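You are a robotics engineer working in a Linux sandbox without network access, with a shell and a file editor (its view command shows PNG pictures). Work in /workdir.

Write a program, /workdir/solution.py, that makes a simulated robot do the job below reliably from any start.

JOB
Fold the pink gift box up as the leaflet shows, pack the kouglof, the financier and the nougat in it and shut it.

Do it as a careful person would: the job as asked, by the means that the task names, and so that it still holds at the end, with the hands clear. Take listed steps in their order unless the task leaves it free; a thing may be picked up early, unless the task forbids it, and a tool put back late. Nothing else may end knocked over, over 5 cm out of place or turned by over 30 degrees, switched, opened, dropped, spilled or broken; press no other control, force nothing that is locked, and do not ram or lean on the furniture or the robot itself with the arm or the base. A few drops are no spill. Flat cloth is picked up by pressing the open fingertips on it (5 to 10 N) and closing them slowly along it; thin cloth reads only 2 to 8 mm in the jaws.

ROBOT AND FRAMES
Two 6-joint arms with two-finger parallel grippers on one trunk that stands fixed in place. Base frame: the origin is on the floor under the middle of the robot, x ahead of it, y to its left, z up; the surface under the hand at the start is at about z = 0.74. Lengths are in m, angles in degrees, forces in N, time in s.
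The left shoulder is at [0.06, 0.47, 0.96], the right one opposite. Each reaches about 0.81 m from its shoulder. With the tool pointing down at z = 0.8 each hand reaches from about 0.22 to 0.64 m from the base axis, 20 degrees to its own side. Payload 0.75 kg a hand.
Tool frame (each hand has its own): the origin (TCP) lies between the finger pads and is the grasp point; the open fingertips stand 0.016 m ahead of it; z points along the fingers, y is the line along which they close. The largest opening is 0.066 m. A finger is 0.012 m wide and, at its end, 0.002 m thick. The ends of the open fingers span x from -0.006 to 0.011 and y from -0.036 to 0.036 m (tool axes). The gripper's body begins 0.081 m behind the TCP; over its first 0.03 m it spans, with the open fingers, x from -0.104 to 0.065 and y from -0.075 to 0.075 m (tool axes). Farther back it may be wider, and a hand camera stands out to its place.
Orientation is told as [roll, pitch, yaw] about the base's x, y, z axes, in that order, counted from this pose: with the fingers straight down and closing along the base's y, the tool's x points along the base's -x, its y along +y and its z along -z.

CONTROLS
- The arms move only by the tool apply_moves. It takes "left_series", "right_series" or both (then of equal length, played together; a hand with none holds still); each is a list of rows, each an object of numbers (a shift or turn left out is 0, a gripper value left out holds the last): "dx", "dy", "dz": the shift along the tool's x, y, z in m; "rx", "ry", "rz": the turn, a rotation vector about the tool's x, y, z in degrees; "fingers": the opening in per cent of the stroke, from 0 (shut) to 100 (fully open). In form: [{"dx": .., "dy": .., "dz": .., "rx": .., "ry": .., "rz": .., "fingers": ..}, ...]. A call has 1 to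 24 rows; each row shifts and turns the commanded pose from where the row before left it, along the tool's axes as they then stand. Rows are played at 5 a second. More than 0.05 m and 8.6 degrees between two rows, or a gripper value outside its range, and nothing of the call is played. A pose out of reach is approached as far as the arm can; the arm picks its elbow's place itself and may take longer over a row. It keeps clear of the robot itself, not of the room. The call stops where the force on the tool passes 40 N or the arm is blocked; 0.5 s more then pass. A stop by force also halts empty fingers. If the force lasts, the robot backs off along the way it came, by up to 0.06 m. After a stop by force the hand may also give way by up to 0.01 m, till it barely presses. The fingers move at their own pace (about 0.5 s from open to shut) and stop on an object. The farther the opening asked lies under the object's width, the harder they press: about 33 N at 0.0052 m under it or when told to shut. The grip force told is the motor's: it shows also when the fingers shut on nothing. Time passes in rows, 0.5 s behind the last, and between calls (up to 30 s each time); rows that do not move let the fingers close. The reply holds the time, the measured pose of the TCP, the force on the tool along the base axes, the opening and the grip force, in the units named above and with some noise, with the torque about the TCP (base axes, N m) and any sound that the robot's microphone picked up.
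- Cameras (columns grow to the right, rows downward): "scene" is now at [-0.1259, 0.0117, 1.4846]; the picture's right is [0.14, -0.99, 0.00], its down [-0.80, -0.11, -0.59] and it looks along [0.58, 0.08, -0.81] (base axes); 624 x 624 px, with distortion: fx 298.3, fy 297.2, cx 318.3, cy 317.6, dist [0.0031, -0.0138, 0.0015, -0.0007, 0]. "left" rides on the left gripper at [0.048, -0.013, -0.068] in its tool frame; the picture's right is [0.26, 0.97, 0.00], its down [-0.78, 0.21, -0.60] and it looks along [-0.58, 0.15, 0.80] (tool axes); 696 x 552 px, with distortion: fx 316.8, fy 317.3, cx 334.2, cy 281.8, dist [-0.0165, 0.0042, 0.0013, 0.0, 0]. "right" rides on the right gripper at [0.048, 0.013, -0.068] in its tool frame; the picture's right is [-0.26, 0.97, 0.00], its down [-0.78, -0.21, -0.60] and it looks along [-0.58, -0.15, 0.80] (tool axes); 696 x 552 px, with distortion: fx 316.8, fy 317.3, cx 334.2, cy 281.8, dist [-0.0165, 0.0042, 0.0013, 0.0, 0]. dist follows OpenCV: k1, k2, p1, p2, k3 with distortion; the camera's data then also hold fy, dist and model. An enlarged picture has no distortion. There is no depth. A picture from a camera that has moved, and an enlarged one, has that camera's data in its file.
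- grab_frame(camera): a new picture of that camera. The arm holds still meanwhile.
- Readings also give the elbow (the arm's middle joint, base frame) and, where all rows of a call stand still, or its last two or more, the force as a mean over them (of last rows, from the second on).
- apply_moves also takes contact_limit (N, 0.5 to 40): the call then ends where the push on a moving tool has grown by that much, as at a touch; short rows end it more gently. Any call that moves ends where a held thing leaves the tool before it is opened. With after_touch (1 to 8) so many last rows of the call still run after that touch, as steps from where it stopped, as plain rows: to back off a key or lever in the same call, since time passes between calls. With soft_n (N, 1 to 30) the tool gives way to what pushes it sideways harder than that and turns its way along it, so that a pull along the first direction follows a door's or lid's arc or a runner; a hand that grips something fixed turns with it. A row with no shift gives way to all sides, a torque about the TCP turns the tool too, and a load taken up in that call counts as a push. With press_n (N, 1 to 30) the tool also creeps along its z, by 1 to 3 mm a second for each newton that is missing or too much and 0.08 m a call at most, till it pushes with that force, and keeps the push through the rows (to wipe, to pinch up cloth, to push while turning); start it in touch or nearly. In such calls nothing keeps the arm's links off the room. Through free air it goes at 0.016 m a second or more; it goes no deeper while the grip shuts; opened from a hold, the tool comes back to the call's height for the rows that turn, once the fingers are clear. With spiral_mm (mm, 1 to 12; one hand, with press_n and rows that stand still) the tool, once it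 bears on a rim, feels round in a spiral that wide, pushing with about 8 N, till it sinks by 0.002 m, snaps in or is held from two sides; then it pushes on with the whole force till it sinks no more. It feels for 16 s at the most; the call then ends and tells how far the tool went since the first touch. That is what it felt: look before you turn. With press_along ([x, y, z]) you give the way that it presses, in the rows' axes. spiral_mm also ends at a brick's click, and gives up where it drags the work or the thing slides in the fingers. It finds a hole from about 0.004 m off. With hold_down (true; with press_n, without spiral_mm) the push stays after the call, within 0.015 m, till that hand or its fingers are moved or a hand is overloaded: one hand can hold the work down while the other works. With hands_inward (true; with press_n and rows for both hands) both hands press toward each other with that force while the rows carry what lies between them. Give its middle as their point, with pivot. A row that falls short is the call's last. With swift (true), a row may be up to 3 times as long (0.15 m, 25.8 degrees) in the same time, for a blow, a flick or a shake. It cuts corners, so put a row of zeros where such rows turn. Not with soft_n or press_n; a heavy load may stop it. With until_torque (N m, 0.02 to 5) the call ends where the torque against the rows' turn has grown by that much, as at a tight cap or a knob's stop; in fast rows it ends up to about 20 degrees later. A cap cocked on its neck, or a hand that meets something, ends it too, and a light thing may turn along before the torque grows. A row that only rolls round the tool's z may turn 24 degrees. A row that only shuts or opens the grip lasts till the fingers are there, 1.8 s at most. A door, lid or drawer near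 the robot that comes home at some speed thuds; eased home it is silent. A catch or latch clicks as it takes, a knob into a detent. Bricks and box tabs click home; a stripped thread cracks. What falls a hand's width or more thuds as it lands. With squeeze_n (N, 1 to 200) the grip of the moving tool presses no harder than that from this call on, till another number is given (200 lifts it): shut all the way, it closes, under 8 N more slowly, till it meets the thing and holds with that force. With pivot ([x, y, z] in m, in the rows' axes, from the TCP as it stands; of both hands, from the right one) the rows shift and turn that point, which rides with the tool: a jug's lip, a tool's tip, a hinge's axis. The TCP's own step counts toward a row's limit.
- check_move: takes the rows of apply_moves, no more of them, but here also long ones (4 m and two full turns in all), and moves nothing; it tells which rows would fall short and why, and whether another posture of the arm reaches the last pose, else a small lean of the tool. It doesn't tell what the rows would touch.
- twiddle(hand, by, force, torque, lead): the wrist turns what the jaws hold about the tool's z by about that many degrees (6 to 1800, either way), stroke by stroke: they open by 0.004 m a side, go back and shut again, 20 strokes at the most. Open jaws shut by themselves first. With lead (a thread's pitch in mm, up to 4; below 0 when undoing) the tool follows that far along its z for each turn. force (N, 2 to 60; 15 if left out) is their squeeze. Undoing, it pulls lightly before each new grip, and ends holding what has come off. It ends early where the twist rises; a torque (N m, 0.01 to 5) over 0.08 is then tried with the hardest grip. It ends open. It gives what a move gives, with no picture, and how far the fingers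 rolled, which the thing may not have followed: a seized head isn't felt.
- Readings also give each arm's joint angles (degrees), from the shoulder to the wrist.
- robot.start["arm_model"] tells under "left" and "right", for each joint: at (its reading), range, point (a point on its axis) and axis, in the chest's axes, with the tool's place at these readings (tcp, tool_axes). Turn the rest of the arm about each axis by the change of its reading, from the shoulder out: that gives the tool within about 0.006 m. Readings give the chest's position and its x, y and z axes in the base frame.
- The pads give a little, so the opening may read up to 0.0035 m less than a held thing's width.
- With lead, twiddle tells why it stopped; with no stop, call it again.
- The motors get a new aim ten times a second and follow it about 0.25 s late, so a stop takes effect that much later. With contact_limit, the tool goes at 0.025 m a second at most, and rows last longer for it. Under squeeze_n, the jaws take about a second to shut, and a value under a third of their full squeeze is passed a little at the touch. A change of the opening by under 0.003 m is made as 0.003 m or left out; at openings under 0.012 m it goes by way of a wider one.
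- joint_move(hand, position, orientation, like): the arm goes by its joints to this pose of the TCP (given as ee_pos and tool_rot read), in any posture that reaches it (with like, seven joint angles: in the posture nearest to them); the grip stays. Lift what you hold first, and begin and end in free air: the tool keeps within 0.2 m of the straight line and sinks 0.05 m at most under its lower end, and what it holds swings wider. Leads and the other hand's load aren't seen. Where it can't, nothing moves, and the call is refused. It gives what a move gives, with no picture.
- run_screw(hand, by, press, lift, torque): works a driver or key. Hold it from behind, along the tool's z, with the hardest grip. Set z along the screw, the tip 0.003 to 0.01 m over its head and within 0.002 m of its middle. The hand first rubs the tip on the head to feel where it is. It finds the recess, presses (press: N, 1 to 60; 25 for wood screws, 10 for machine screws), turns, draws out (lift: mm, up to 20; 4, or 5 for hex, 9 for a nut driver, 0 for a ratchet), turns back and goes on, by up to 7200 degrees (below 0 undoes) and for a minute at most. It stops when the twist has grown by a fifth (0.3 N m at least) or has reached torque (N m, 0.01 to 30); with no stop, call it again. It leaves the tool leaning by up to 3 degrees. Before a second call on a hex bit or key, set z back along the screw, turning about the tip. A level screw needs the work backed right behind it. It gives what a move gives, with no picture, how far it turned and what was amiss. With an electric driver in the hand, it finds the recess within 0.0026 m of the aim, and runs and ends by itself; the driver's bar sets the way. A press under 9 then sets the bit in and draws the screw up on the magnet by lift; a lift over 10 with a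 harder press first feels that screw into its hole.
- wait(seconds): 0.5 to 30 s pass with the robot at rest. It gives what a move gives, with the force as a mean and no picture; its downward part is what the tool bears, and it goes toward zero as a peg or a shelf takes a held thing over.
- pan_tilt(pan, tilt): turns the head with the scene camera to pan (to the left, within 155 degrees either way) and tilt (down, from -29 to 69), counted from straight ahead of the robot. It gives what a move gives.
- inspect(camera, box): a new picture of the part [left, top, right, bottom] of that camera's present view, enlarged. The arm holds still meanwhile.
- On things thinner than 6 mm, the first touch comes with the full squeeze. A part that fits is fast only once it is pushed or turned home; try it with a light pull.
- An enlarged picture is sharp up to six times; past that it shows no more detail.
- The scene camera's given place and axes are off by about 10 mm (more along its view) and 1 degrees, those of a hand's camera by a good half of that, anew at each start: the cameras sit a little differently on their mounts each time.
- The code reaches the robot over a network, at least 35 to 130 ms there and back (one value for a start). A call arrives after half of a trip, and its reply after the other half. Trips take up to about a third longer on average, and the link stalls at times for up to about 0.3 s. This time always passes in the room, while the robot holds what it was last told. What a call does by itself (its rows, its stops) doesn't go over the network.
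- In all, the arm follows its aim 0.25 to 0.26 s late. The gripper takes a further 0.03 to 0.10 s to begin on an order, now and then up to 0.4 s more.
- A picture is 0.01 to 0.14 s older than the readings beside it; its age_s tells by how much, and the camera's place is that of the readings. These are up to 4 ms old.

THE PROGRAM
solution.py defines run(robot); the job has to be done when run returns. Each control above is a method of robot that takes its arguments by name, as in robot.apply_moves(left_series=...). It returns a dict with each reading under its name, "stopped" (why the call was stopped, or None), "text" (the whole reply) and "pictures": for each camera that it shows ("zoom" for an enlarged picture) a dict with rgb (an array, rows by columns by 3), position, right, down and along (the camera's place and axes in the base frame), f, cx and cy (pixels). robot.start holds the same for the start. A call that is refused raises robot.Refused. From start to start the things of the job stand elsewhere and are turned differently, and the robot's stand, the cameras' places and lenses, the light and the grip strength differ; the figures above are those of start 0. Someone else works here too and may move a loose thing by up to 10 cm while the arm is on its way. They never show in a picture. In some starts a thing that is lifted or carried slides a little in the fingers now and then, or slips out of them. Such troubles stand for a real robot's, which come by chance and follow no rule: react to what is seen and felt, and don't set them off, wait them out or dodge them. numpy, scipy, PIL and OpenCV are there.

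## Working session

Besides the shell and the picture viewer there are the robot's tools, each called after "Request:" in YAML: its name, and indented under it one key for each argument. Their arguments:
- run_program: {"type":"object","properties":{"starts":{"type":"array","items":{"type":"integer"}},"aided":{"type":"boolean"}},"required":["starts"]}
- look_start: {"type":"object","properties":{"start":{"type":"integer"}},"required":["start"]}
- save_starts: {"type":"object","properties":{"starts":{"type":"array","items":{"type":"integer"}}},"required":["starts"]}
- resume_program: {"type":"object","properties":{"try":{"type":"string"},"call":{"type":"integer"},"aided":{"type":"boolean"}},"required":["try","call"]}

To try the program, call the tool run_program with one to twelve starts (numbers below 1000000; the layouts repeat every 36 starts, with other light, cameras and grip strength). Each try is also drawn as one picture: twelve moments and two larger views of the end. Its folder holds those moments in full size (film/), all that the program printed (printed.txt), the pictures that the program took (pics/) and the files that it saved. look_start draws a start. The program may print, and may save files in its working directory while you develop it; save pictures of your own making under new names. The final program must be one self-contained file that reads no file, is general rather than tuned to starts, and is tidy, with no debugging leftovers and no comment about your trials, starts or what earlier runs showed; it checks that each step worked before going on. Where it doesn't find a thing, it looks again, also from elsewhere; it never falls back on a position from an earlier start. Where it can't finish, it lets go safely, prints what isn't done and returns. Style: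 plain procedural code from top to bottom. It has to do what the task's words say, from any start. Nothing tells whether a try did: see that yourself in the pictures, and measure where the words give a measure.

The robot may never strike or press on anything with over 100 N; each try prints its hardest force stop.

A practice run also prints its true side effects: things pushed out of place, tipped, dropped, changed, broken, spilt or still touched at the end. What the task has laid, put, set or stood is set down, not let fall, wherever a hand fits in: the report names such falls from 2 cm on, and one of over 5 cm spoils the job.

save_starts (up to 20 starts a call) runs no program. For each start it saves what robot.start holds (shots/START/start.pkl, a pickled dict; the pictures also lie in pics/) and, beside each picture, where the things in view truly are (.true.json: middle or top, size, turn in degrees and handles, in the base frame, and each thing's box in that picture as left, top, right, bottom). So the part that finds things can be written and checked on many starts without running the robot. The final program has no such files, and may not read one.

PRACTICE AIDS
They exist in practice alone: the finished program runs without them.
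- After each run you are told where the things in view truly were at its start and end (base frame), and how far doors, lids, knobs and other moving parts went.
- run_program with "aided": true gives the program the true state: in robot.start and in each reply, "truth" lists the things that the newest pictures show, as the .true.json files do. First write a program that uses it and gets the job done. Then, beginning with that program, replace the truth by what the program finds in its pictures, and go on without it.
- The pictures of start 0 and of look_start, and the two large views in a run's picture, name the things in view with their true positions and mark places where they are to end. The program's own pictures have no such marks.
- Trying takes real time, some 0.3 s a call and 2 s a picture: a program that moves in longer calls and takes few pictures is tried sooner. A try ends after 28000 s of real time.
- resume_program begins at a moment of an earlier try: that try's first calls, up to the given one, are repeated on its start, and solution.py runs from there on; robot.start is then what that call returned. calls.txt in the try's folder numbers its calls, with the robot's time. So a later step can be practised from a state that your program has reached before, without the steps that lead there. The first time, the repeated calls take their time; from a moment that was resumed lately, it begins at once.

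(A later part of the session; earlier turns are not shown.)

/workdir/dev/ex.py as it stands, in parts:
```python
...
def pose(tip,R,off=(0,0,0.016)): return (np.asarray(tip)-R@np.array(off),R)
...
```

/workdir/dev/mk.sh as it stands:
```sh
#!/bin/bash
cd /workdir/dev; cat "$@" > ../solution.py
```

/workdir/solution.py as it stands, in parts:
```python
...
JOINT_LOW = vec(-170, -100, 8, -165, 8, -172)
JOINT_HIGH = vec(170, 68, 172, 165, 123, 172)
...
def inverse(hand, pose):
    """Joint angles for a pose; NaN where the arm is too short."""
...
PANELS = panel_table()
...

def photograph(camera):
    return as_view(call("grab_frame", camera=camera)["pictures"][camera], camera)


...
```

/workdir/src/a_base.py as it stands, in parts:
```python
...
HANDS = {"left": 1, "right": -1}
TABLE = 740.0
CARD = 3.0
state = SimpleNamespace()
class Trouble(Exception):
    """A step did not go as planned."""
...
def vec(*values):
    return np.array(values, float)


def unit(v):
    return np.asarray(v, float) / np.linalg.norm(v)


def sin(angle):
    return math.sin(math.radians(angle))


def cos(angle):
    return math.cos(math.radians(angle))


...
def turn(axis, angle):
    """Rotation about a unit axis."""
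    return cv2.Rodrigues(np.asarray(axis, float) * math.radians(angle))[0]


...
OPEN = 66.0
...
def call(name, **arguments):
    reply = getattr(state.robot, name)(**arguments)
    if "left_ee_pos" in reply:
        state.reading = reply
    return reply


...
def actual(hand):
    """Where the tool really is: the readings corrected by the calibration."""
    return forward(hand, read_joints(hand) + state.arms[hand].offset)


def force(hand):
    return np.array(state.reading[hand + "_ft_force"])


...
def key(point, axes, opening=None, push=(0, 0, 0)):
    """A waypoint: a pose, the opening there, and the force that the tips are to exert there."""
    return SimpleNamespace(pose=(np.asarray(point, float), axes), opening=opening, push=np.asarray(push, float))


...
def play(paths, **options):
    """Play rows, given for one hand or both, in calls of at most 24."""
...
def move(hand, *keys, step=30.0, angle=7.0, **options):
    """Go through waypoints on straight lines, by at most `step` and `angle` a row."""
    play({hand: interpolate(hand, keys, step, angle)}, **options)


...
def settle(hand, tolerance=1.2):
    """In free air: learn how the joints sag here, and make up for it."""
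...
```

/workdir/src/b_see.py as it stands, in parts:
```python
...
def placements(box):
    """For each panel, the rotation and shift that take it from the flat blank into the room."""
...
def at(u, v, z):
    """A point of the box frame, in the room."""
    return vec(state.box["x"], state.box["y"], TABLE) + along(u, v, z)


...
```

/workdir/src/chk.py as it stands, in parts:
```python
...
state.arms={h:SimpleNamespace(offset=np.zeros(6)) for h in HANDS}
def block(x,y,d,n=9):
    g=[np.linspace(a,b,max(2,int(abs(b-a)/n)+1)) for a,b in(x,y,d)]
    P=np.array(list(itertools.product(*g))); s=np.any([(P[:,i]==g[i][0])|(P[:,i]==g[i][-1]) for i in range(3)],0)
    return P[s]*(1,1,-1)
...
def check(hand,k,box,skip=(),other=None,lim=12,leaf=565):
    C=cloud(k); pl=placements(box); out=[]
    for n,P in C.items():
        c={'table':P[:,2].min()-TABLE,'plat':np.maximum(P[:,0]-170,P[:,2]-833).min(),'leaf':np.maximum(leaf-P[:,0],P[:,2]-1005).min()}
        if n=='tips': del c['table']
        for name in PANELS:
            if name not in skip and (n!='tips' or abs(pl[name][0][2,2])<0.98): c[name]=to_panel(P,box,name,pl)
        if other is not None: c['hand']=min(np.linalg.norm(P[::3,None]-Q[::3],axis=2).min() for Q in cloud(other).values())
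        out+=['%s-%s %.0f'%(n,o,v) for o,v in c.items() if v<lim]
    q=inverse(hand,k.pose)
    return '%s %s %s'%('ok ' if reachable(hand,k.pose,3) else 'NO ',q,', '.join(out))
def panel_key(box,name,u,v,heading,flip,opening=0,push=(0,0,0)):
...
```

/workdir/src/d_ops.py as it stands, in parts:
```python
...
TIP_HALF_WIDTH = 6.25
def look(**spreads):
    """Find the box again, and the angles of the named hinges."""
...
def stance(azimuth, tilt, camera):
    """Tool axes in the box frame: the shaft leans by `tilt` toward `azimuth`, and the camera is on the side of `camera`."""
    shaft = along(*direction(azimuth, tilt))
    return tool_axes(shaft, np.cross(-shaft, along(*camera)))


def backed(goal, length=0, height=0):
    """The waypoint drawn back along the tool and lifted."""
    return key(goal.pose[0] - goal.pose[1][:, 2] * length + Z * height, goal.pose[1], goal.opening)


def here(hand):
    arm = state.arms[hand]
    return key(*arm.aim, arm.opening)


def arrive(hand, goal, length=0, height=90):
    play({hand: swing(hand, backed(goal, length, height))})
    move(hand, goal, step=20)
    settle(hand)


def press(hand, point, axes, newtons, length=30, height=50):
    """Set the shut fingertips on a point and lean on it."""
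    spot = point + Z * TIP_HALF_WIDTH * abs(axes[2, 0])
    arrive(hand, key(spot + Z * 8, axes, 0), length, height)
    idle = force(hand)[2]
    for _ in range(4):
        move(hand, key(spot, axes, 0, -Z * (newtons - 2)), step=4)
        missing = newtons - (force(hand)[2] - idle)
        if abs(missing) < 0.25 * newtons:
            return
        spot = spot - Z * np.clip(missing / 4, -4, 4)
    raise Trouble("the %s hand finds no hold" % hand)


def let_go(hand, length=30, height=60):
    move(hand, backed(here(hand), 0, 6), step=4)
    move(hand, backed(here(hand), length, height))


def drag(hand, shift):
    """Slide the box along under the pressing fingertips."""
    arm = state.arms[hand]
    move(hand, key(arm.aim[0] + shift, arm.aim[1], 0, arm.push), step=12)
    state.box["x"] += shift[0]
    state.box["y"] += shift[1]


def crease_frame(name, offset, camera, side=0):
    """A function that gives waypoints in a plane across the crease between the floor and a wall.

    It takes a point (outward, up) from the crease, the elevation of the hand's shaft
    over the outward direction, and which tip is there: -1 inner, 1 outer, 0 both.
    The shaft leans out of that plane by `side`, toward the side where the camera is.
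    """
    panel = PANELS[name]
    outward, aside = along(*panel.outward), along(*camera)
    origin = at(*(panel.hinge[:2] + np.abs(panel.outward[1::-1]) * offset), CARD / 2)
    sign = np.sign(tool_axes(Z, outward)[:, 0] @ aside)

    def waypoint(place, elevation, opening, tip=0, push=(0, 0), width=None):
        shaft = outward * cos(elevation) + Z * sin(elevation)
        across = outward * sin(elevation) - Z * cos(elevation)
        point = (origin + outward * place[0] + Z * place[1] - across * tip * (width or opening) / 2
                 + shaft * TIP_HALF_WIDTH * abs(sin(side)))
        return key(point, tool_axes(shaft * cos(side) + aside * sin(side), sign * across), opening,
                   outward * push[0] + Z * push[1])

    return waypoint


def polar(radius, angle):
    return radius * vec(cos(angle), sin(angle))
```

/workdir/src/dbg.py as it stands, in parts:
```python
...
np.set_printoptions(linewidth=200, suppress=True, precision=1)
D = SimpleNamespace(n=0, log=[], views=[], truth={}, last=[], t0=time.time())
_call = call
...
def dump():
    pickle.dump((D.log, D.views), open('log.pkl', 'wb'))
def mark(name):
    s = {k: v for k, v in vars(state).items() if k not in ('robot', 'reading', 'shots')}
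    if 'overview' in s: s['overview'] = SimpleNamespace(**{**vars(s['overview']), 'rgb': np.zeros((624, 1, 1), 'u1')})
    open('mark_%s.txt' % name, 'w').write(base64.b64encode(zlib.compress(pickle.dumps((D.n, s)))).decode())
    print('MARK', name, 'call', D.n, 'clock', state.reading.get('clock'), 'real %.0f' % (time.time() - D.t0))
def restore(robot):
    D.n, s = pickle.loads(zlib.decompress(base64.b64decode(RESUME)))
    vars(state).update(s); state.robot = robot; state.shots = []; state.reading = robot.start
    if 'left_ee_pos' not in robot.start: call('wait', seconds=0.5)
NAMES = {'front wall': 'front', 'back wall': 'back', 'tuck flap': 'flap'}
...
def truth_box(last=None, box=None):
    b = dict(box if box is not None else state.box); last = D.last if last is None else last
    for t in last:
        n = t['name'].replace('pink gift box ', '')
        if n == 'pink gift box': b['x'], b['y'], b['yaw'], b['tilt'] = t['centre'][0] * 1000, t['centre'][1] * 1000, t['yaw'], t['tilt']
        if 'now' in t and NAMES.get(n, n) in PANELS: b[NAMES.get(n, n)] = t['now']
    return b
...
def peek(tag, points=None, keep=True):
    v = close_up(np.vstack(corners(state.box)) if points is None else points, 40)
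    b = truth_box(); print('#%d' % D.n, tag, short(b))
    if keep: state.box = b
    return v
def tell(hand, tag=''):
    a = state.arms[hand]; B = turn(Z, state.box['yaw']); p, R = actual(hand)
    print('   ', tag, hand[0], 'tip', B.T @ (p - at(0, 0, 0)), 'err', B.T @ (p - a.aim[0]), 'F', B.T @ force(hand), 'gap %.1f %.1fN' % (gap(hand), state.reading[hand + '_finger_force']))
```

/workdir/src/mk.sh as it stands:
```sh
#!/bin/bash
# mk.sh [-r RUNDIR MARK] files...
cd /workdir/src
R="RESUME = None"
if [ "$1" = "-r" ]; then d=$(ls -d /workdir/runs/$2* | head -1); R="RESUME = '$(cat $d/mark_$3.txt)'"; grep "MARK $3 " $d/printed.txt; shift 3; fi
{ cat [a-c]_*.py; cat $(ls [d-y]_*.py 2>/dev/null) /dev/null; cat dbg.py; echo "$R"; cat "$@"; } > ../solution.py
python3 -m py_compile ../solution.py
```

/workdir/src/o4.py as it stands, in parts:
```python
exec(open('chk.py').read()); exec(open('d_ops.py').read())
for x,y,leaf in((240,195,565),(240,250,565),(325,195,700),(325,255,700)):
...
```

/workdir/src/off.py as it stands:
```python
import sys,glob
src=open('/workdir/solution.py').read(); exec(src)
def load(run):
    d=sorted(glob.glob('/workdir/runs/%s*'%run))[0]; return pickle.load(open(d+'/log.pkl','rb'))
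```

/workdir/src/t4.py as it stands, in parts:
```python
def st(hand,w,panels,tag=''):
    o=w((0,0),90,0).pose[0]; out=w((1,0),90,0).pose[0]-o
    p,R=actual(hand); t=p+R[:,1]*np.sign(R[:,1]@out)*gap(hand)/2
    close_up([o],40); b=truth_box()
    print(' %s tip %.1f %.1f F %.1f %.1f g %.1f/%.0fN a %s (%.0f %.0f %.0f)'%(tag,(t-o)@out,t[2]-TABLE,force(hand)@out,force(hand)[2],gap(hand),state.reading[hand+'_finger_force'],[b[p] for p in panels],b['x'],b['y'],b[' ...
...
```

```bash
cd /workdir/src; cat > e_fold.py <<'E'


# ---------------------------------------------------------------- folding

def rest(seconds):
    call("wait", seconds=seconds)


def pry(hand, w, radius, top, push=6):
    """Bear on the edge of a flat panel with the outer pad, and lift the panel by friction."""
    arrive(hand, w((radius + 9, 4), 80, OPEN, 1))
    move(hand, w((radius + 9, -1.5), 80, OPEN, 1, (0, -1)), w((radius, -1.5), 80, OPEN, 1, (-push, -1)), step=3)
    lifts = np.r_[0, 2, 5, 9, np.arange(15, radius * math.radians(top), 7)]
    move(hand, *[w(polar(radius, a) + polar(1.5, a - 90), 80, OPEN, 1, polar(-push, a)) for a in np.degrees(lifts / radius)])
    rest(3)
    move(hand, w(polar(radius + 12, top), 80, OPEN, 1), step=6)


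def hook(hand, w, radius, start, top, newtons, opening=OPEN):
    """Slip the outer finger under a raised panel's edge, and carry the panel round its crease."""
    def path(a):
        depth = min(np.interp(a, (20, 50), (10, 16)), radius * sin(a) - 1)
        tip = polar(radius, a) - polar(depth, 78) if a < 78 else polar(radius - depth, a)
        return w(tip + polar(1.5, a - 90), 78, opening, 1, polar(newtons, max(a, np.interp(a, (20, 50), (65, 75))) + 90))

    low = max(2, radius * sin(start) - 16)
    move(hand, w((radius + 10, low + 25), 78, opening, 1), w((radius + 10, low), 78, opening, 1))
    settle(hand)
    move(hand, w((radius * cos(start), low), 78, opening, 1), step=5)
    move(hand, *[path(a) for a in np.r_[np.arange(start + 4, top, 4), top]], step=15)
    return path
E
cat > t8.py <<'E'
def run(robot):
    try:
        restore(robot); look()
        press('right',at(159,20,CARD),stance(0,40,(0,-1,0)),25); tell('right')
        drag('right',vec(322-state.box['x'],195-state.box['y'],0)); look(); tell('right'); mark('h')
        w=crease_frame('back',30,(-1,0,0),25)
        pry('left',w,209.3,25); look(); mark('p')
        a0=state.box['back']
        if a0<3: return
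        path=hook('left',w,209.3,a0,60,3); look(); tell('left')
        for lo,hi in((60,90),(90,120),(120,138)):
            move('left',*[path(a) for a in np.arange(lo,hi+1,3)],step=15); look(); tell('left')
        rest(8)
        move('left',*[path(a) for a in np.arange(138,60,-6)]); let_go('left'); look(); mark('back')
    except Trouble as e: print('TROUBLE',e)
    finally: dump()
E
./mk.sh -r 020 cal t8.py
```

```text
MARK cal call 44 clock 82.2 real 104
```

Request:
resume_program:
  try: "020_start8"
  call: 44
  aided: true

```text
start 8: the program ran to its end; ended at 96 s after 6 calls; force stops 0; side effects: wj parcel right side is still touched; picture: runs/034_start8/film.png
truly, at the start (base frame, m): pink gift box middle [0.377, 0.146, 0.741], turned -91.0 degrees; kouglof middle [0.586, -0.151, 0.755], turned 110.0 degrees; pink gift box inside top [0.381, 0.146, 0.743], turned -91.0 degrees; financier middle [0.51, -0.178, 0.753], turned 110.0 degrees; nougat middle [0.435, -0.205, 0.754], turned 110.0 degrees; pink gift box front wall middle [0.297, 0.148, 0.741], turned to 0.0 degrees (shut 90.0, open 0.0); pink gift box right front ear middle [0.295, 0.021, 0.741], turned to -0.0 degrees (shut 90.0, open 0.0); pink gift box back wall middle [0.458, 0.145, 0.741], turned to -0.0 degrees (shut 90.0, open 0.0); pink gift box left front ear middle [0.3, 0.275, 0.741], turned to -0.0 degrees (shut 90.0, open 0.0); pink gift box right outer wall middle [0.374, 0.009, 0.741], turned to -0.0 degrees (shut 90.0, open 0.0); pink gift box right inner wall middle [0.373, -0.055, 0.741], turned to 0.0 degrees (shut 90.0, open 0.0); pink gift box left outer wall middle [0.38, 0.284, 0.741], turned to -0.0 degrees (shut 90.0, open 0.0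); pink gift box right wall top middle [0.374, -0.023, 0.741], turned to -0.0 degrees (shut 90.0, open 0.0); pink gift box right back ear middle [0.454, 0.018, 0.741], turned to 0.0 degrees (shut 90.0, open 0.0); pink gift box left wall top middle [0.38, 0.316, 0.741], turned to -0.0 degrees (shut 90.0, open 0.0); pink gift box left back ear middle [0.458, 0.272, 0.741], turned to 0.0 degrees (shut 90.0, open 0.0)
truly, at the end (base frame, m): pink gift box middle [0.362, 0.173, 0.742], turned -95.0 degrees; kouglof middle [0.586, -0.151, 0.755], turned 110.0 degrees; pink gift box inside top [0.366, 0.173, 0.743], turned -95.0 degrees; nougat middle [0.435, -0.205, 0.754], turned 110.0 degrees; pink gift box right wall top middle [0.348, 0.004, 0.742], turned to 0.6 degrees (shut 90.0, open 0.0); pink gift box right inner wall middle [0.345, -0.028, 0.742], turned to -0.0 degrees (shut 90.0, open 0.0); pink gift box right outer wall middle [0.351, 0.036, 0.741], turned to -0.0 degrees (shut 90.0, open 0.0); pink gift box right back ear middle [0.43, 0.039, 0.742], turned to 0.0 degrees (shut 90.0, open 0.0); pink gift box right front ear middle [0.273, 0.053, 0.742], turned to 0.0 degrees (shut 90.0, open 0.0); pink gift box right lid wing middle [0.511, 0.042, 0.742], turned to 0.0 degrees (shut 90.0, open 0.0); pink gift box back wall middle [0.443, 0.166, 0.742], turned to 0.0 degrees (shut 90.0, open 0.0); pink gift box front wall middle [0.282, 0.18, 0.742], turned to 0.0 degrees (shut 90.0, open 0.0); pink gift box lid middle [0.521, 0.16, 0.742], turned to -0.0 degrees (shut 90.0, open 0.0); gold cake dish middle [0.51, -0.178, 0.744], turned 110.0 degrees; pink gift box tuck flap middle [0.596, 0.153, 0.741], turned to 0.0 degrees (shut 90.0, open 0.0); pink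 gift box left inner wall middle [0.379, 0.374, 0.742], turned to 0.0 degrees (shut 90.0, open 0.0)
truly, parts that move: pink gift box front wall turns from 90 (shut) to 0 (open) degrees: 0 at the start, 0 to 0 on the way, 0 at the end; pink gift box right front ear turns from 90 (shut) to 0 (open) degrees: -0 at the start, -0 to -0 on the way, 0 at the end; pink gift box back wall turns from 90 (shut) to 0 (open) degrees: -0 at the start, -0 to -0 on the way, 0 at the end; pink gift box left front ear turns from 90 (shut) to 0 (open) degrees: -0 at the start, -0 to -0 on the way, -0 at the end; pink gift box right outer wall turns from 90 (shut) to 0 (open) degrees: -0 at the start, -0.1 to -0 on the way, -0 at the end; pink gift box right inner wall turns from 90 (shut) to 0 (open) degrees: 0 at the start, 0 to 0 on the way, -0 at the end; pink gift box left outer wall turns from 90 (shut) to 0 (open) degrees: -0 at the start, -0 to -0 on the way, -0 at the end; pink gift box right wall top turns from 90 (shut) to 0 (open) degrees: -0 at the start, -0 to 0.6 on the way, 0.6 at the end
#45 seen (384 149 -90.6) q 0.91 297 | true (377 146 -91.0) 
     r tip [161.3  18.3   3.2] err [ 2.3 -1.7  0.2] F [ 1.3 -0.6 26.6] gap 0.0 20.5N
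#50 seen (370 175 -94.4) q 0.78 224 | true (362 173 -95.0) 
     r tip [161.5  17.7   2.9] err [19.9 36.6 -0.1] F [ 3.6  7.4 18. ] gap 0.0 20.6N
MARK h call 50 clock 95.5 real 19
TROUBLE the left arm does not reach [605. 127. 844.]
```

```bash
cd /workdir/src; python3 - <<'E'
s=open('d_ops.py').read()
i=s.index('def press'); j=s.index('def crease_frame')
s=s[:i]+'''def press(hand, point, axes, newtons, length=30, height=50):
    """Set the shut fingertips on a point and lean on it."""
    arrive(hand, key(point + Z * (8 + TIP_HALF_WIDTH * abs(axes[2, 0])), axes, 0), length, height)
    state.arms[hand].idle = force(hand)[2]
    lean(hand, newtons, 8)


def lean(hand, newtons, drop=0):
    """Make the fingertips press down with this force."""
    arm = state.arms[hand]
    for _ in range(5):
        move(hand, key(arm.aim[0] - Z * drop, arm.aim[1], None, Z * (2 - newtons)), step=4)
        missing = newtons - (force(hand)[2] - arm.idle)
        if abs(missing) < max(2.5, 0.2 * newtons):
            return
        drop = np.clip(missing / 4, -4, 4)
    raise Trouble("the %s hand finds no hold" % hand)


def let_go(hand, length=30, height=60):
    move(hand, backed(here(hand), 0, 6), step=4)
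    move(hand, backed(here(hand), length, height))


def drag(hands, x, y, yaw):
    """Slide the box to a new place under the fingertips that press on it."""
    old, new = vec(*(state.box[k] for k in ("x", "y", "yaw"))), vec(x, y, yaw)
    arms = {hand: state.arms[hand] for hand in hands}
    grips = {hand: (actual(hand)[0] - at(0, 0, 0)) * (1, 1, 0) for hand in hands}

    def place(hand, share):
        x, y, yaw = old + (new - old) * share
        return vec(x, y, arms[hand].aim[0][2]) + turn(Z, yaw - old[2]) @ grips[hand]

    count = math.ceil(max(np.linalg.norm(place(hand, 1) - place(hand, 0)) for hand in hands) / 10)
    play({hand: [key(place(hand, (i + 1) / count), arm.aim[1], 0, arm.push + 4 * unit(place(hand, i + 1) - place(hand, i)) * 0
                     + 0.5 * abs(arm.push[2]) * unit(place(hand, (i + 1) / count) - place(hand, i / count)))
                 for i in range(count)] for hand, arm in arms.items()})
    for _ in range(4):
        lags = {hand: (place(hand, 1) - actual(hand)[0]) * (1, 1, 0) for hand in hands}
        print('   lag', *lags.values())
        if max(map(np.linalg.norm, lags.values())) < 4:
            break
        play({hand: [key(arm.aim[0] + lags[hand], arm.aim[1], 0, arm.push)] * 2 for hand, arm in arms.items()})
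    play({hand: [key((*actual(hand)[0][:2], arm.aim[0][2]), arm.aim[1], 0, arm.push * Z)] * 2 for hand, arm in arms.items()})
    state.box.update(x=x, y=y, yaw=yaw)


'''+s[j:]
s=s.replace(" + 4 * unit(place(hand, i + 1) - place(hand, i)) * 0\n","\n")
open('d_ops.py','w').write(s)
s=open('t8.py').read()
i=s.index("        press('right'"); j=s.index("        w=crease_frame")
s=s[:i]+'''        press('right',at(159,20,CARD),stance(0,40,(0,-1,0)),9); tell('right')
        press('left',at(-80,20,CARD),stance(200,15,(0,1,0)),9); tell('left')
        drag(HANDS,322,195,-88); let_go('left'); lean('right',25); look(); tell('right'); mark('h')
'''+s[j:]
open('t8.py','w').write(s)
E
./mk.sh -r 020 cal t8.py
```

```text
MARK cal call 44 clock 82.2 real 104
```

Request:
resume_program:
  try: "020_start8"
  call: 44
  aided: true

```text
start 8: the program ran to its end; ended at 109 s after 16 calls; force stops 0; side effects: wj parcel is still touched; wj parcel right side is still touched; picture: runs/035_start8/film.png
truly, at the start (base frame, m): pink gift box middle [0.377, 0.146, 0.741], turned -91.0 degrees; kouglof middle [0.586, -0.151, 0.755], turned 110.0 degrees; pink gift box inside top [0.381, 0.146, 0.743], turned -91.0 degrees; financier middle [0.51, -0.178, 0.753], turned 110.0 degrees; nougat middle [0.435, -0.205, 0.754], turned 110.0 degrees; pink gift box front wall middle [0.297, 0.148, 0.741], turned to 0.0 degrees (shut 90.0, open 0.0); pink gift box right front ear middle [0.295, 0.021, 0.741], turned to -0.0 degrees (shut 90.0, open 0.0); pink gift box back wall middle [0.458, 0.145, 0.741], turned to -0.0 degrees (shut 90.0, open 0.0); pink gift box left front ear middle [0.3, 0.275, 0.741], turned to -0.0 degrees (shut 90.0, open 0.0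); pink gift box right outer wall middle [0.374, 0.009, 0.741], turned to -0.0 degrees (shut 90.0, open 0.0); pink gift box right inner wall middle [0.373, -0.055, 0.741], turned to 0.0 degrees (shut 90.0, open 0.0); pink gift box left outer wall middle [0.38, 0.284, 0.741], turned to -0.0 degrees (shut 90.0, open 0.0); pink gift box right wall top middle [0.374, -0.023, 0.741], turned to -0.0 degrees (shut 90.0, open 0.0); pink gift box right back ear middle [0.454, 0.018, 0.741], turned to 0.0 degrees (shut 90.0, open 0.0); pink gift box left wall top middle [0.38, 0.316, 0.741], turned to -0.0 degrees (shut 90.0, open 0.0); pink gift box left back ear middle [0.458, 0.272, 0.741], turned to 0.0 degrees (shut 90.0, open 0.0)
truly, at the end (base frame, m): pink gift box middle [0.377, 0.147, 0.742], turned -91.0 degrees; kouglof middle [0.586, -0.151, 0.755], turned 110.0 degrees; pink gift box inside top [0.381, 0.147, 0.743], turned -91.0 degrees; nougat middle [0.435, -0.205, 0.754], turned 110.0 degrees; pink gift box right wall top middle [0.374, -0.023, 0.741], turned to 0.2 degrees (shut 90.0, open 0.0); pink gift box right inner wall middle [0.373, -0.054, 0.742], turned to -0.0 degrees (shut 90.0, open 0.0); pink gift box right outer wall middle [0.375, 0.01, 0.741], turned to -0.0 degrees (shut 90.0, open 0.0); pink gift box left outer wall middle [0.38, 0.285, 0.742], turned to 0.0 degrees (shut 90.0, open 0.0); pink gift box right back ear middle [0.454, 0.018, 0.742], turned to 0.0 degrees (shut 90.0, open 0.0); pink gift box left back ear middle [0.459, 0.273, 0.742], turned to 0.0 degrees (shut 90.0, open 0.0); pink gift box left wall top middle [0.38, 0.317, 0.742], turned to -0.0 degrees (shut 90.0, open 0.0); pink gift box left front ear middle [0.3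, 0.276, 0.742], turned to -0.0 degrees (shut 90.0, open 0.0); pink gift box back wall middle [0.458, 0.146, 0.742], turned to 0.0 degrees (shut 90.0, open 0.0); pink gift box right front ear middle [0.296, 0.021, 0.742], turned to -0.0 degrees (shut 90.0, open 0.0); pink gift box left inner wall middle [0.381, 0.348, 0.742], turned to -0.0 degrees (shut 90.0, open 0.0); pink gift box front wall middle [0.297, 0.149, 0.742], turned to 0.0 degrees (shut 90.0, open 0.0)
truly, parts that move: pink gift box front wall turns from 90 (shut) to 0 (open) degrees: 0 at the start, 0 to 0 on the way, 0 at the end; pink gift box right front ear turns from 90 (shut) to 0 (open) degrees: -0 at the start, -0 to -0 on the way, -0 at the end; pink gift box back wall turns from 90 (shut) to 0 (open) degrees: -0 at the start, -0 to -0 on the way, 0 at the end; pink gift box left front ear turns from 90 (shut) to 0 (open) degrees: -0 at the start, -0 to -0 on the way, -0 at the end; pink gift box right outer wall turns from 90 (shut) to 0 (open) degrees: -0 at the start, -0 to -0 on the way, -0 at the end; pink gift box right inner wall turns from 90 (shut) to 0 (open) degrees: 0 at the start, 0 to 0 on the way, -0 at the end; pink gift box left outer wall turns from 90 (shut) to 0 (open) degrees: -0 at the start, -0 to -0 on the way, 0 at the end; pink gift box right wall top turns from 90 (shut) to 0 (open) degrees: -0 at the start, -0 to 0.2 on the way, 0.2 at the end
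#45 seen (384 149 -90.6) q 0.91 297 | true (377 146 -91.0) 
     r tip [159.5  18.7   3.3] err [ 0.5 -1.3  0.2] F [ 2.5 -2.4 10.9] gap 0.0 20.6N
     l tip [-81.6  16.6   3.6] err [-1.6 -3.4 -2.1] F [0.9 2.3 4.9] gap 0.0 20.2N
TROUBLE the left arm does not reach [387. 241. 746.]
```

```bash
cd /workdir/src; cat > dry.py <<'E'
# dry run of ../solution.py: kinematics only.  usage: dry.py [python statements run after restore]
import sys,os,traceback
os.chdir('/tmp'); G={'__name__':'sol'}
chk=open('/workdir/src/chk.py').read()
exec(open('/workdir/solution.py').read(),G); exec(chk[chk.index('def block'):],G); globals().update(G)
LEAF=float(os.environ.get('LEAF',700)); seen={}
class R: start={'left_ee_pos':0,'clock':0}
def where():
    f=[x for x in traceback.extract_stack() if x.filename=='<string>']
    return ' '.join('%s:%d'%(x.name,x.lineno) for x in f[:3] if x.name not in('move','play'))
def fplay(paths,**o):
    n=max(map(len,paths.values())); w=where()
    for i in range(n):
        for h,rows in paths.items():
            r=rows[min(i,len(rows)-1)]; a=state.arms[h]; a.aim,a.push,a.opening=r.pose,r.push,r.opening
            q=inverse(h,r.pose); m=np.minimum(q-JOINT_LOW,JOINT_HIGH-q); m[4]+=3
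            def note(k,v,x=''):
                if (w,h[0],k) not in seen or v<seen[w,h[0],k][0]: seen[w,h[0],k]=(v,x)
            if not m.min()>4: note('joint',np.nan_to_num(m.min(),nan=-999),(q.round(),r.pose[0].round()))
            if i%3==0 or i==n-1:
                other=G['here']([x for x in HANDS if x!=h][0])
                for s in G['check'](h,r,state.box,[p for p in PANELS if not os.environ.get('BOX')],other,8,LEAF).split('] ')[1].split(', '):
                    if s: note(s.rsplit(' ',1)[0],float(s.rsplit(' ',1)[1]))
nop=lambda *a,**k:None
def flean(h,n,drop=0): G['move'](h,key(state.arms[h].aim[0]-Z*drop,state.arms[h].aim[1],None,Z*(2-n)))
G.update(play=fplay,actual=lambda h:state.arms[h].aim,force=lambda h:-state.arms[h].push,gap=lambda h:state.arms[h].opening,lean=flean,
         call=lambda *a,**k:{'text':'','stopped':None},**{k:nop for k in('look','mark','tell','dump','peek','st','settle','close_up','photograph','level')})
_r=G['reachable']; _sw=G['swing']
def restore(robot):
    G_restore(robot); exec(' '.join(sys.argv[1:]),G)
G_restore=G['restore']; G['restore']=restore; G['DRY']=True
G['run'](R)
last=None
for (w,h,k),(v,x) in seen.items():
    print(('\n'+w+' '+h+':' if (w,h)!=last else ''),k,'%.0f'%v,*x,end=';'); last=w,h
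print()
E
sed -i 's/^D = SimpleNamespace/DRY = False\nD = SimpleNamespace/' dbg.py
sed -i "s/stance(200,15,(0,1,0))/stance(200,15,(0,-1,0))/; s/a0=state.box\['back'\]/a0=10 if DRY else state.box['back']/" t8.py
./mk.sh -r 020 cal t8.py; python3 dry.py
```

```text
MARK cal call 44 clock 82.2 real 104
   lag [0. 0. 0.] [0. 0. 0.]
```

Request:
resume_program:
  try: "020_start8"
  call: 44
  aided: true

```text
start 8: the program ran to its end; ended at 119 s after 25 calls; force stops 0; side effects: wj parcel right side is still touched; picture: runs/036_start8/film.png
truly, at the start (base frame, m): pink gift box middle [0.377, 0.146, 0.741], turned -91.0 degrees; kouglof middle [0.586, -0.151, 0.755], turned 110.0 degrees; pink gift box inside top [0.381, 0.146, 0.743], turned -91.0 degrees; financier middle [0.51, -0.178, 0.753], turned 110.0 degrees; nougat middle [0.435, -0.205, 0.754], turned 110.0 degrees; pink gift box front wall middle [0.297, 0.148, 0.741], turned to 0.0 degrees (shut 90.0, open 0.0); pink gift box right front ear middle [0.295, 0.021, 0.741], turned to -0.0 degrees (shut 90.0, open 0.0); pink gift box back wall middle [0.458, 0.145, 0.741], turned to -0.0 degrees (shut 90.0, open 0.0); pink gift box left front ear middle [0.3, 0.275, 0.741], turned to -0.0 degrees (shut 90.0, open 0.0); pink gift box right outer wall middle [0.374, 0.009, 0.741], turned to -0.0 degrees (shut 90.0, open 0.0); pink gift box right inner wall middle [0.373, -0.055, 0.741], turned to 0.0 degrees (shut 90.0, open 0.0); pink gift box left outer wall middle [0.38, 0.284, 0.741], turned to -0.0 degrees (shut 90.0, open 0.0); pink gift box right wall top middle [0.374, -0.023, 0.741], turned to -0.0 degrees (shut 90.0, open 0.0); pink gift box right back ear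 middle [0.454, 0.018, 0.741], turned to 0.0 degrees (shut 90.0, open 0.0); pink gift box left wall top middle [0.38, 0.316, 0.741], turned to -0.0 degrees (shut 90.0, open 0.0); pink gift box left back ear middle [0.458, 0.272, 0.741], turned to 0.0 degrees (shut 90.0, open 0.0)
truly, at the end (base frame, m): pink gift box middle [0.331, 0.184, 0.742], turned -90.0 degrees; kouglof middle [0.586, -0.151, 0.755], turned 110.0 degrees; pink gift box inside top [0.335, 0.184, 0.743], turned -90.0 degrees; nougat middle [0.435, -0.205, 0.754], turned 110.0 degrees; pink gift box right wall top middle [0.331, 0.014, 0.741], turned to 0.3 degrees (shut 90.0, open 0.0); pink gift box right outer wall middle [0.331, 0.047, 0.741], turned to -0.0 degrees (shut 90.0, open 0.0); pink gift box right inner wall middle [0.331, -0.017, 0.742], turned to -0.0 degrees (shut 90.0, open 0.0); pink gift box right back ear middle [0.41, 0.057, 0.742], turned to 0.0 degrees (shut 90.0, open 0.0); pink gift box right front ear middle [0.252, 0.057, 0.742], turned to 0.0 degrees (shut 90.0, open 0.0); pink gift box tuck flap middle [0.566, 0.184, 0.741], turned to -0.0 degrees (shut 90.0, open 0.0); pink gift box lid middle [0.491, 0.184, 0.741], turned to -0.0 degrees (shut 90.0, open 0.0); pink gift box right lid wing middle [0.491, 0.066, 0.742], turned to 0.0 degrees (shut 90.0, open 0.0); pink gift box back wall middle [0.412, 0.184, 0.741], turned to 0.0 degrees (shut 90.0, open 0.0); pink gift box front wall middle [0.251, 0.184, 0.742], turned to 0.0 degrees (shut 90.0, open 0.0); pink gift box left lid wing middle [0.491, 0.302, 0.742], turned to 0.0 degrees (shut 90.0, open 0.0); leaflet middle [0.801, 0.1, 0.873], turned -94.0 degrees
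truly, parts that move: pink gift box front wall turns from 90 (shut) to 0 (open) degrees: 0 at the start, 0 to 0 on the way, 0 at the end; pink gift box right front ear turns from 90 (shut) to 0 (open) degrees: -0 at the start, -0 to -0 on the way, 0 at the end; pink gift box back wall turns from 90 (shut) to 0 (open) degrees: -0 at the start, -0 to -0 on the way, 0 at the end; pink gift box left front ear turns from 90 (shut) to 0 (open) degrees: -0 at the start, -0 to -0 on the way, 0 at the end; pink gift box right outer wall turns from 90 (shut) to 0 (open) degrees: -0 at the start, -0 to -0 on the way, -0 at the end; pink gift box right inner wall turns from 90 (shut) to 0 (open) degrees: 0 at the start, 0 to 0 on the way, -0 at the end; pink gift box left outer wall turns from 90 (shut) to 0 (open) degrees: -0 at the start, -0 to -0 on the way, 0 at the end; pink gift box right wall top turns from 90 (shut) to 0 (open) degrees: -0 at the start, -0 to 0.3 on the way, 0.3 at the end
#45 seen (384 149 -90.6) q 0.91 297 | true (377 146 -91.0) 
     r tip [161.6  19.5   3.3] err [ 2.6 -0.5  0.3] F [ 1.5 -1.2  7.6] gap 0.0 20.4N
     l tip [-81.2  16.9   3.6] err [-1.2 -3.1 -0.4] F [-1.8  0.5  8.7] gap 0.0 20.1N
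   lag [5.  0.6 0. ] [ 8.7 -0.6 -0. ]
   lag [5.3 0.1 0. ] [ 8.3 -3.7  0. ]
   lag [3.6 0.3 0. ] [ 5.8 -4.5  0. ]
   lag [-0.5  1.4  0. ] [ 1.9 -2.1  0. ]
#68 seen (339 186 -89.6) q 0.81 187 | true (331 184 -90.0) 
     r tip [152.6   6.2   2.7] err [ 2.4  0.5 -0.3] F [-4.   2.3 20.8] gap 0.0 20.4N
MARK h call 68 clock 115.8 real 55
TROUBLE the left arm does not reach [577. 158. 754.]
```

```bash
cd /workdir/src; cat t8.py; ls /workdir/runs | tail -3; cat > o5.py <<'E'
exec(open('off.py').read())
log,views=load('036')
for n,hs,arms,r in log:
    if n>=55:
        print(n,hs,*['%s p %s F %s'%(h[0],np.round(1000*np.array(r[h+'_ee_pos']),1),np.round(r[h+'_ft_force'],1)) for h in ('left','right')])
E
python3 o5.py
```

```text
def run(robot):
    try:
        restore(robot); look()
        press('right',at(159,20,CARD),stance(0,40,(0,-1,0)),9); tell('right')
        press('left',at(-80,20,CARD),stance(200,15,(0,-1,0)),9); tell('left')
        drag(HANDS,322,195,-88); let_go('left'); lean('right',25); look(); tell('right'); mark('h')
        w=crease_frame('back',30,(-1,0,0),25)
        pry('left',w,209.3,25); look(); mark('p')
        a0=10 if DRY else state.box['back']
        if a0<3: return
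        path=hook('left',w,209.3,a0,60,3); look(); tell('left')
        for lo,hi in((60,90),(90,120),(120,138)):
            move('left',*[path(a) for a in np.arange(lo,hi+1,3)],step=15); look(); tell('left')
        rest(8)
        move('left',*[path(a) for a in np.arange(138,60,-6)]); let_go('left'); look(); mark('back')
    except Trouble as e: print('TROUBLE',e)
    finally: dump()
034_start8
035_start8
036_start8
55 ['left'] l p [398.9 232.6 763.9] F [ 3.5 -0.9 -1.7] r p [398.5 -27.4 755.7] F [-1.5 -1.8  8.5]
56 ['left'] l p [398.9 231.1 764.8] F [-0.5  0.3 -1.7] r p [398.5 -27.5 755.7] F [-1.2 -1.7  7.7]
57 ['left'] l p [397.7 232.3 757.9] F [-1.5  3.4 14.3] r p [398.6 -27.5 755.7] F [-0.3  0.4  6.4]
58 ['left'] l p [397.6 232.2 757.9] F [1.9 0.1 2.3] r p [398.6 -27.4 755.7] F [-2.7 -1.7  8.5]
59 ['left'] l p [397.6 232.3 757.9] F [0.5 1.8 8.7] r p [398.6 -27.4 755.7] F [-1.  -0.8  8.5]
60 ['left', 'right'] l p [327.  277.8 758.5] F [ 3.3 -1.9  2.7] r p [336.   19.6 755.2] F [-1.9 -2.9  1.3]
61 ['left', 'right'] l p [326.9 278.3 758.1] F [-6.2  2.4 13.3] r p [336.7  22.6 754.8] F [-4.5 -7.2  8.2]
62 ['left', 'right'] l p [328.7 278.2 758.3] F [-9.4  3.9 17. ] r p [339.3  23.4 754.8] F [-4.7 -2.9  7.2]
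63 ['left', 'right'] l p [332.8 277.  758.2] F [-9.3  2.3 14.5] r p [343.2  21.  754.9] F [-3.9  1.1  6.5]
64 ['left', 'right'] l p [331.7 277.4 758.8] F [ 4.6 -2.4  1.9] r p [342.8  19.3 754.9] F [1.7 4.6 1. ]
65 ['left'] l p [332.7 275.6 766.3] F [ 0.5 -0.7 -1.4] r p [342.7  19.2 754.8] F [3.1 3.5 1.9]
66 ['left'] l p [329.5 284.8 854.2] F [ 0.1 -0.6 -1.7] r p [342.7  19.  754.8] F [1.2 2.5 3.2]
67 ['right'] l p [329.8 285.  855.2] F [ 0.8 -0.1 -2.9] r p [343.   18.8 754.8] F [ 2.3  4.  20.8]
69 ['left'] l p [572.  157.7 855.8] F [-7.1  2.4  0. ] r p [343.   18.7 754.9] F [ 2.6  6.2 18.6]
```

```bash
cd /workdir/src; python3 - <<'E'
s=open('d_ops.py').read()
i=s.index('def drag'); j=s.index('def crease_frame')
s=s[:i]+'''def drag(hands, *goal):
    """Slide the box to a new place (x, y, yaw) under the fingertips that press on it."""
    arms = {hand: state.arms[hand] for hand in hands}
    for _ in range(4):
        change = vec(*goal) - [state.box[k] for k in ("x", "y", "yaw")]
        change[2] *= len(arms) > 1
        if np.linalg.norm(change[:2]) < 7 and abs(change[2]) < 2.5:
            return
        paths = {}
        for hand, arm in arms.items():
            grip = (actual(hand)[0] - at(0, 0, 0)) * (1, 1, 0)
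            count = math.ceil((np.linalg.norm(change[:2]) + 3 * abs(change[2])) / 10)
            track = [at(0, 0, arm.aim[0][2] - TABLE) + share * change * (1, 1, 0) + turn(Z, share * change[2]) @ grip
                     for share in np.linspace(0, 1, count + 1)]
            load = arm.push * Z
            paths[hand] = [key(b, arm.aim[1], 0, load - 0.4 * load[2] * unit(b - a)) for a, b in zip(track, track[1:])]
            paths[hand] += [paths[hand][-1], key(track[-1], arm.aim[1], 0, load)]
        play(paths)
        for name, step in zip(("x", "y", "yaw"), change):
            state.box[name] += step
        look()
        for hand in arms: tell(hand)
    raise Trouble("the box does not slide to its place")


'''+s[j:]
open('d_ops.py','w').write(s)
s=open('t8.py').read()
s=s.replace(",9); tell",",15); tell").replace("drag(HANDS,322,195,-88); let_go('left'); lean('right',25); look();","drag(HANDS,312,200,-85); let_go('left'); move('right',backed(here('right'),0,10)); press('right',at(159,20,CARD),stance(0,40,(0,-1,0)),25,0,0); look();").replace("'back',30,","'back',20,")
open('t8.py','w').write(s)
s=open('e_fold.py').read()
s=s.replace(", 80, OPEN",", 83, OPEN")
open('e_fold.py','w').write(s)
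E
./mk.sh -r 020 cal t8.py; python3 dry.py
```

```text
MARK cal call 44 clock 82.2 real 104
```

Request:
resume_program:
  try: "020_start8"
  call: 44
  aided: true

```text
start 8: the program ran to its end; ended at 139 s after 39 calls; force stops 0; side effects: wj parcel right side is still touched; picture: runs/037_start8/film.png
truly, at the start (base frame, m): pink gift box middle [0.377, 0.146, 0.741], turned -91.0 degrees; kouglof middle [0.586, -0.151, 0.755], turned 110.0 degrees; pink gift box inside top [0.381, 0.146, 0.743], turned -91.0 degrees; financier middle [0.51, -0.178, 0.753], turned 110.0 degrees; nougat middle [0.435, -0.205, 0.754], turned 110.0 degrees; pink gift box front wall middle [0.297, 0.148, 0.741], turned to 0.0 degrees (shut 90.0, open 0.0); pink gift box right front ear middle [0.295, 0.021, 0.741], turned to -0.0 degrees (shut 90.0, open 0.0); pink gift box back wall middle [0.458, 0.145, 0.741], turned to -0.0 degrees (shut 90.0, open 0.0); pink gift box left front ear middle [0.3, 0.275, 0.741], turned to -0.0 degrees (shut 90.0, open 0.0); pink gift box right outer wall middle [0.374, 0.009, 0.741], turned to -0.0 degrees (shut 90.0, open 0.0); pink gift box right inner wall middle [0.373, -0.055, 0.741], turned to 0.0 degrees (shut 90.0, open 0.0); pink gift box left outer wall middle [0.38, 0.284, 0.741], turned to -0.0 degrees (shut 90.0, open 0.0); pink gift box right wall top middle [0.374, -0.023, 0.741], turned to -0.0 degrees (shut 90.0, open 0.0); pink gift box right back ear middle [0.454, 0.018, 0.741], turned to 0.0 degrees (shut 90.0, open 0.0); pink gift box left wall top middle [0.38, 0.316, 0.741], turned to -0.0 degrees (shut 90.0, open 0.0); pink gift box left back ear middle [0.458, 0.272, 0.741],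 turned to 0.0 degrees (shut 90.0, open 0.0)
truly, at the end (base frame, m): pink gift box middle [0.299, 0.195, 0.742], turned -84.0 degrees; kouglof middle [0.586, -0.151, 0.755], turned 110.0 degrees; pink gift box inside top [0.303, 0.195, 0.743], turned -84.0 degrees; nougat middle [0.435, -0.205, 0.754], turned 110.0 degrees; pink gift box right wall top middle [0.317, 0.026, 0.741], turned to 0.7 degrees (shut 90.0, open 0.0); pink gift box right inner wall middle [0.32, -0.005, 0.742], turned to -0.0 degrees (shut 90.0, open 0.0); pink gift box right outer wall middle [0.314, 0.058, 0.741], turned to -0.1 degrees (shut 90.0, open 0.0); pink gift box right back ear middle [0.391, 0.076, 0.742], turned to 0.0 degrees (shut 90.0, open 0.0); pink gift box right front ear middle [0.234, 0.06, 0.742], turned to 0.0 degrees (shut 90.0, open 0.0); pink gift box tuck flap middle [0.533, 0.219, 0.743], turned to 0.5 degrees (shut 90.0, open 0.0); pink gift box lid middle [0.458, 0.211, 0.742], turned to 0.7 degrees (shut 90.0, open 0.0); pink gift box right lid wing middle [0.471, 0.094, 0.742], turned to -0.0 degrees (shut 90.0, open 0.0); pink gift box back wall middle [0.38, 0.203, 0.741], turned to 0.0 degrees (shut 90.0, open 0.0); pink gift box left lid wing middle [0.446, 0.329, 0.742], turned to 0.0 degrees (shut 90.0, open 0.0); pink gift box front wall middle [0.22, 0.186, 0.742], turned to 0.1 degrees (shut 90.0, open 0.0); pink gift box left back ear middle [0.365, 0.33, 0.742], turned to 0.0 degrees (shut 90.0, open 0.0)
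truly, parts that move: pink gift box front wall turns from 90 (shut) to 0 (open) degrees: 0 at the start, 0 to 0.1 on the way, 0.1 at the end; pink gift box right front ear turns from 90 (shut) to 0 (open) degrees: -0 at the start, -0 to -0 on the way, 0 at the end; pink gift box back wall turns from 90 (shut) to 0 (open) degrees: -0 at the start, -0 to 11.5 on the way, 0 at the end; pink gift box left front ear turns from 90 (shut) to 0 (open) degrees: -0 at the start, -0 to -0 on the way, 0 at the end; pink gift box right outer wall turns from 90 (shut) to 0 (open) degrees: -0 at the start, -0.1 to -0 on the way, -0.1 at the end; pink gift box right inner wall turns from 90 (shut) to 0 (open) degrees: 0 at the start, 0 to 0 on the way, -0 at the end; pink gift box left outer wall turns from 90 (shut) to 0 (open) degrees: -0 at the start, -0 to -0 on the way, 0 at the end; pink gift box right wall top turns from 90 (shut) to 0 (open) degrees: -0 at the start, -0 to 0.7 on the way, 0.7 at the end
#45 seen (384 149 -90.6) q 0.91 297 | true (377 146 -91.0) 
     r tip [162.8  20.    3.1] err [ 3.8  0.  -0.7] F [0.1 0.8 9.3] gap 0.0 19.7N
     l tip [-82.3  16.    3.6] err [-2.3 -4.  -0.4] F [-2.1 -1.1 15.8] gap 0.0 19.5N
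#64 seen (321 193 -85.2) q 0.72 163 | true (314 191 -86.0) 
     l tip [-91.7   1.5   3.6] err [-1.6 -6.1 -0.3] F [-1.3 -3.1  3.5] gap 0.0 20.3N
     r tip [161.7  17.4   2.8] err [ 6.8  5.  -1. ] F [ 2.6 -2.2 13.9] gap 0.0 20.3N
#66 seen (311 198 -84.9) q 0.71 156 | true (303 196 -85.0) 
     l tip [-94.6  -0.6   4.5] err [-1.4 -4.   0.5] F [ 0.1 -1.2  0.5] gap 0.0 20.1N
     r tip [161.7  16.5   2.8] err [ 1.5 -2.2 -1. ] F [-3.3  1.1  9.7] gap 0.0 20.3N
#74 seen (310 198 -85.0) q 0.76 170 | true (303 196 -85.0) 
     r tip [161.8  19.4   2.6] err [ 3.3 -1.  -0.4] F [ 1.5 -0.6 25.9] gap 0.0 20.8N
MARK h call 74 clock 122.0 real 54
#83 seen (307 197 -83.6) q 0.76 188 | true (299 195 -84.0) 
MARK p call 83 clock 139.1 real 83
```

```bash
cd /workdir/src; cat > t9.py <<'E'
def edge(w):
    b=truth_box(); A,s=placements({**b,'x':0,'y':0,'yaw':0})['flap']; p=s+A@vec(0,260.8,1.5); return vec(p[1]-51.5,p[2]-TABLE-1.5)
def run(robot):
    try:
        restore(robot); hand='left'
        w=crease_frame('back',20,(-1,0,0),25); R=209.3
        arrive(hand, w((R + 9, 4), 83, OPEN, 1))
        move(hand, w((R + 9, -1.5), 83, OPEN, 1, (0, -1)), w((R, -1.5), 83, OPEN, 1, (-5, -1)), step=3)
        P=lambda a:w(polar(R-a/8, a) + polar(1.5, a - 90), 83, OPEN, 1, polar(-5, a))
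        move(hand,*[P(a) for a in (0,.5,1.2,2.5,4,6,8,10,12,14,16)]); st(hand,w,['back','lid','flap'],16)
        for a in(24,32,40):
            move(hand,*[P(x) for x in range(a-6,a+1,2)]); st(hand,w,['back','lid','flap'],a)
        rest(5); st(hand,w,['back','lid','flap'],a)
        move(hand,*[P(x) for x in range(38,14,-3)],w(polar(R+12,12),83,OPEN,1)); look(); mark('p')
        e=vec(205,30) if DRY else edge(w); print(e); a0=math.degrees(math.atan2(e[1],e[0]))
        if e[1]<12: return
        low=max(3,e[1]-24)
        move(hand,w((e[0]+10,low),78,OPEN,1),w((e[0]-(e[1]-low)*.2,low),78,OPEN,1),step=6)
        def path(a):
            el=np.interp(a,(a0,35,60,100),(78,60,60,90)); depth=np.interp(a,(a0,40),(e[1]-low,25))
            tip=polar(R-3,a)-polar(depth,max(el,a))
            return w(tip+polar(1.5,a-90),el,OPEN,1,polar(2.5,max(a,50)+90))
        for lo,hi in((a0,30),(30,45),(45,60),(60,90),(90,120),(120,138)):
            move('left',*[path(a) for a in np.arange(lo+3,hi+1,3)],step=15); st(hand,w,['back','lid','flap'],hi)
            if not DRY and truth_box()['back']<hi/4: return
        rest(8)
        move('left',*[path(a) for a in np.arange(138,60,-6)]); let_go('left'); look(); mark('back')
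    except Trouble as e: print('TROUBLE',e)
    finally: dump()
E
head -5 t4.py >> dbg.py; ./mk.sh -r 037 h t9.py; python3 dry.py
```

```text
MARK h call 74 clock 122.0 real 54
[205.  30.]
```

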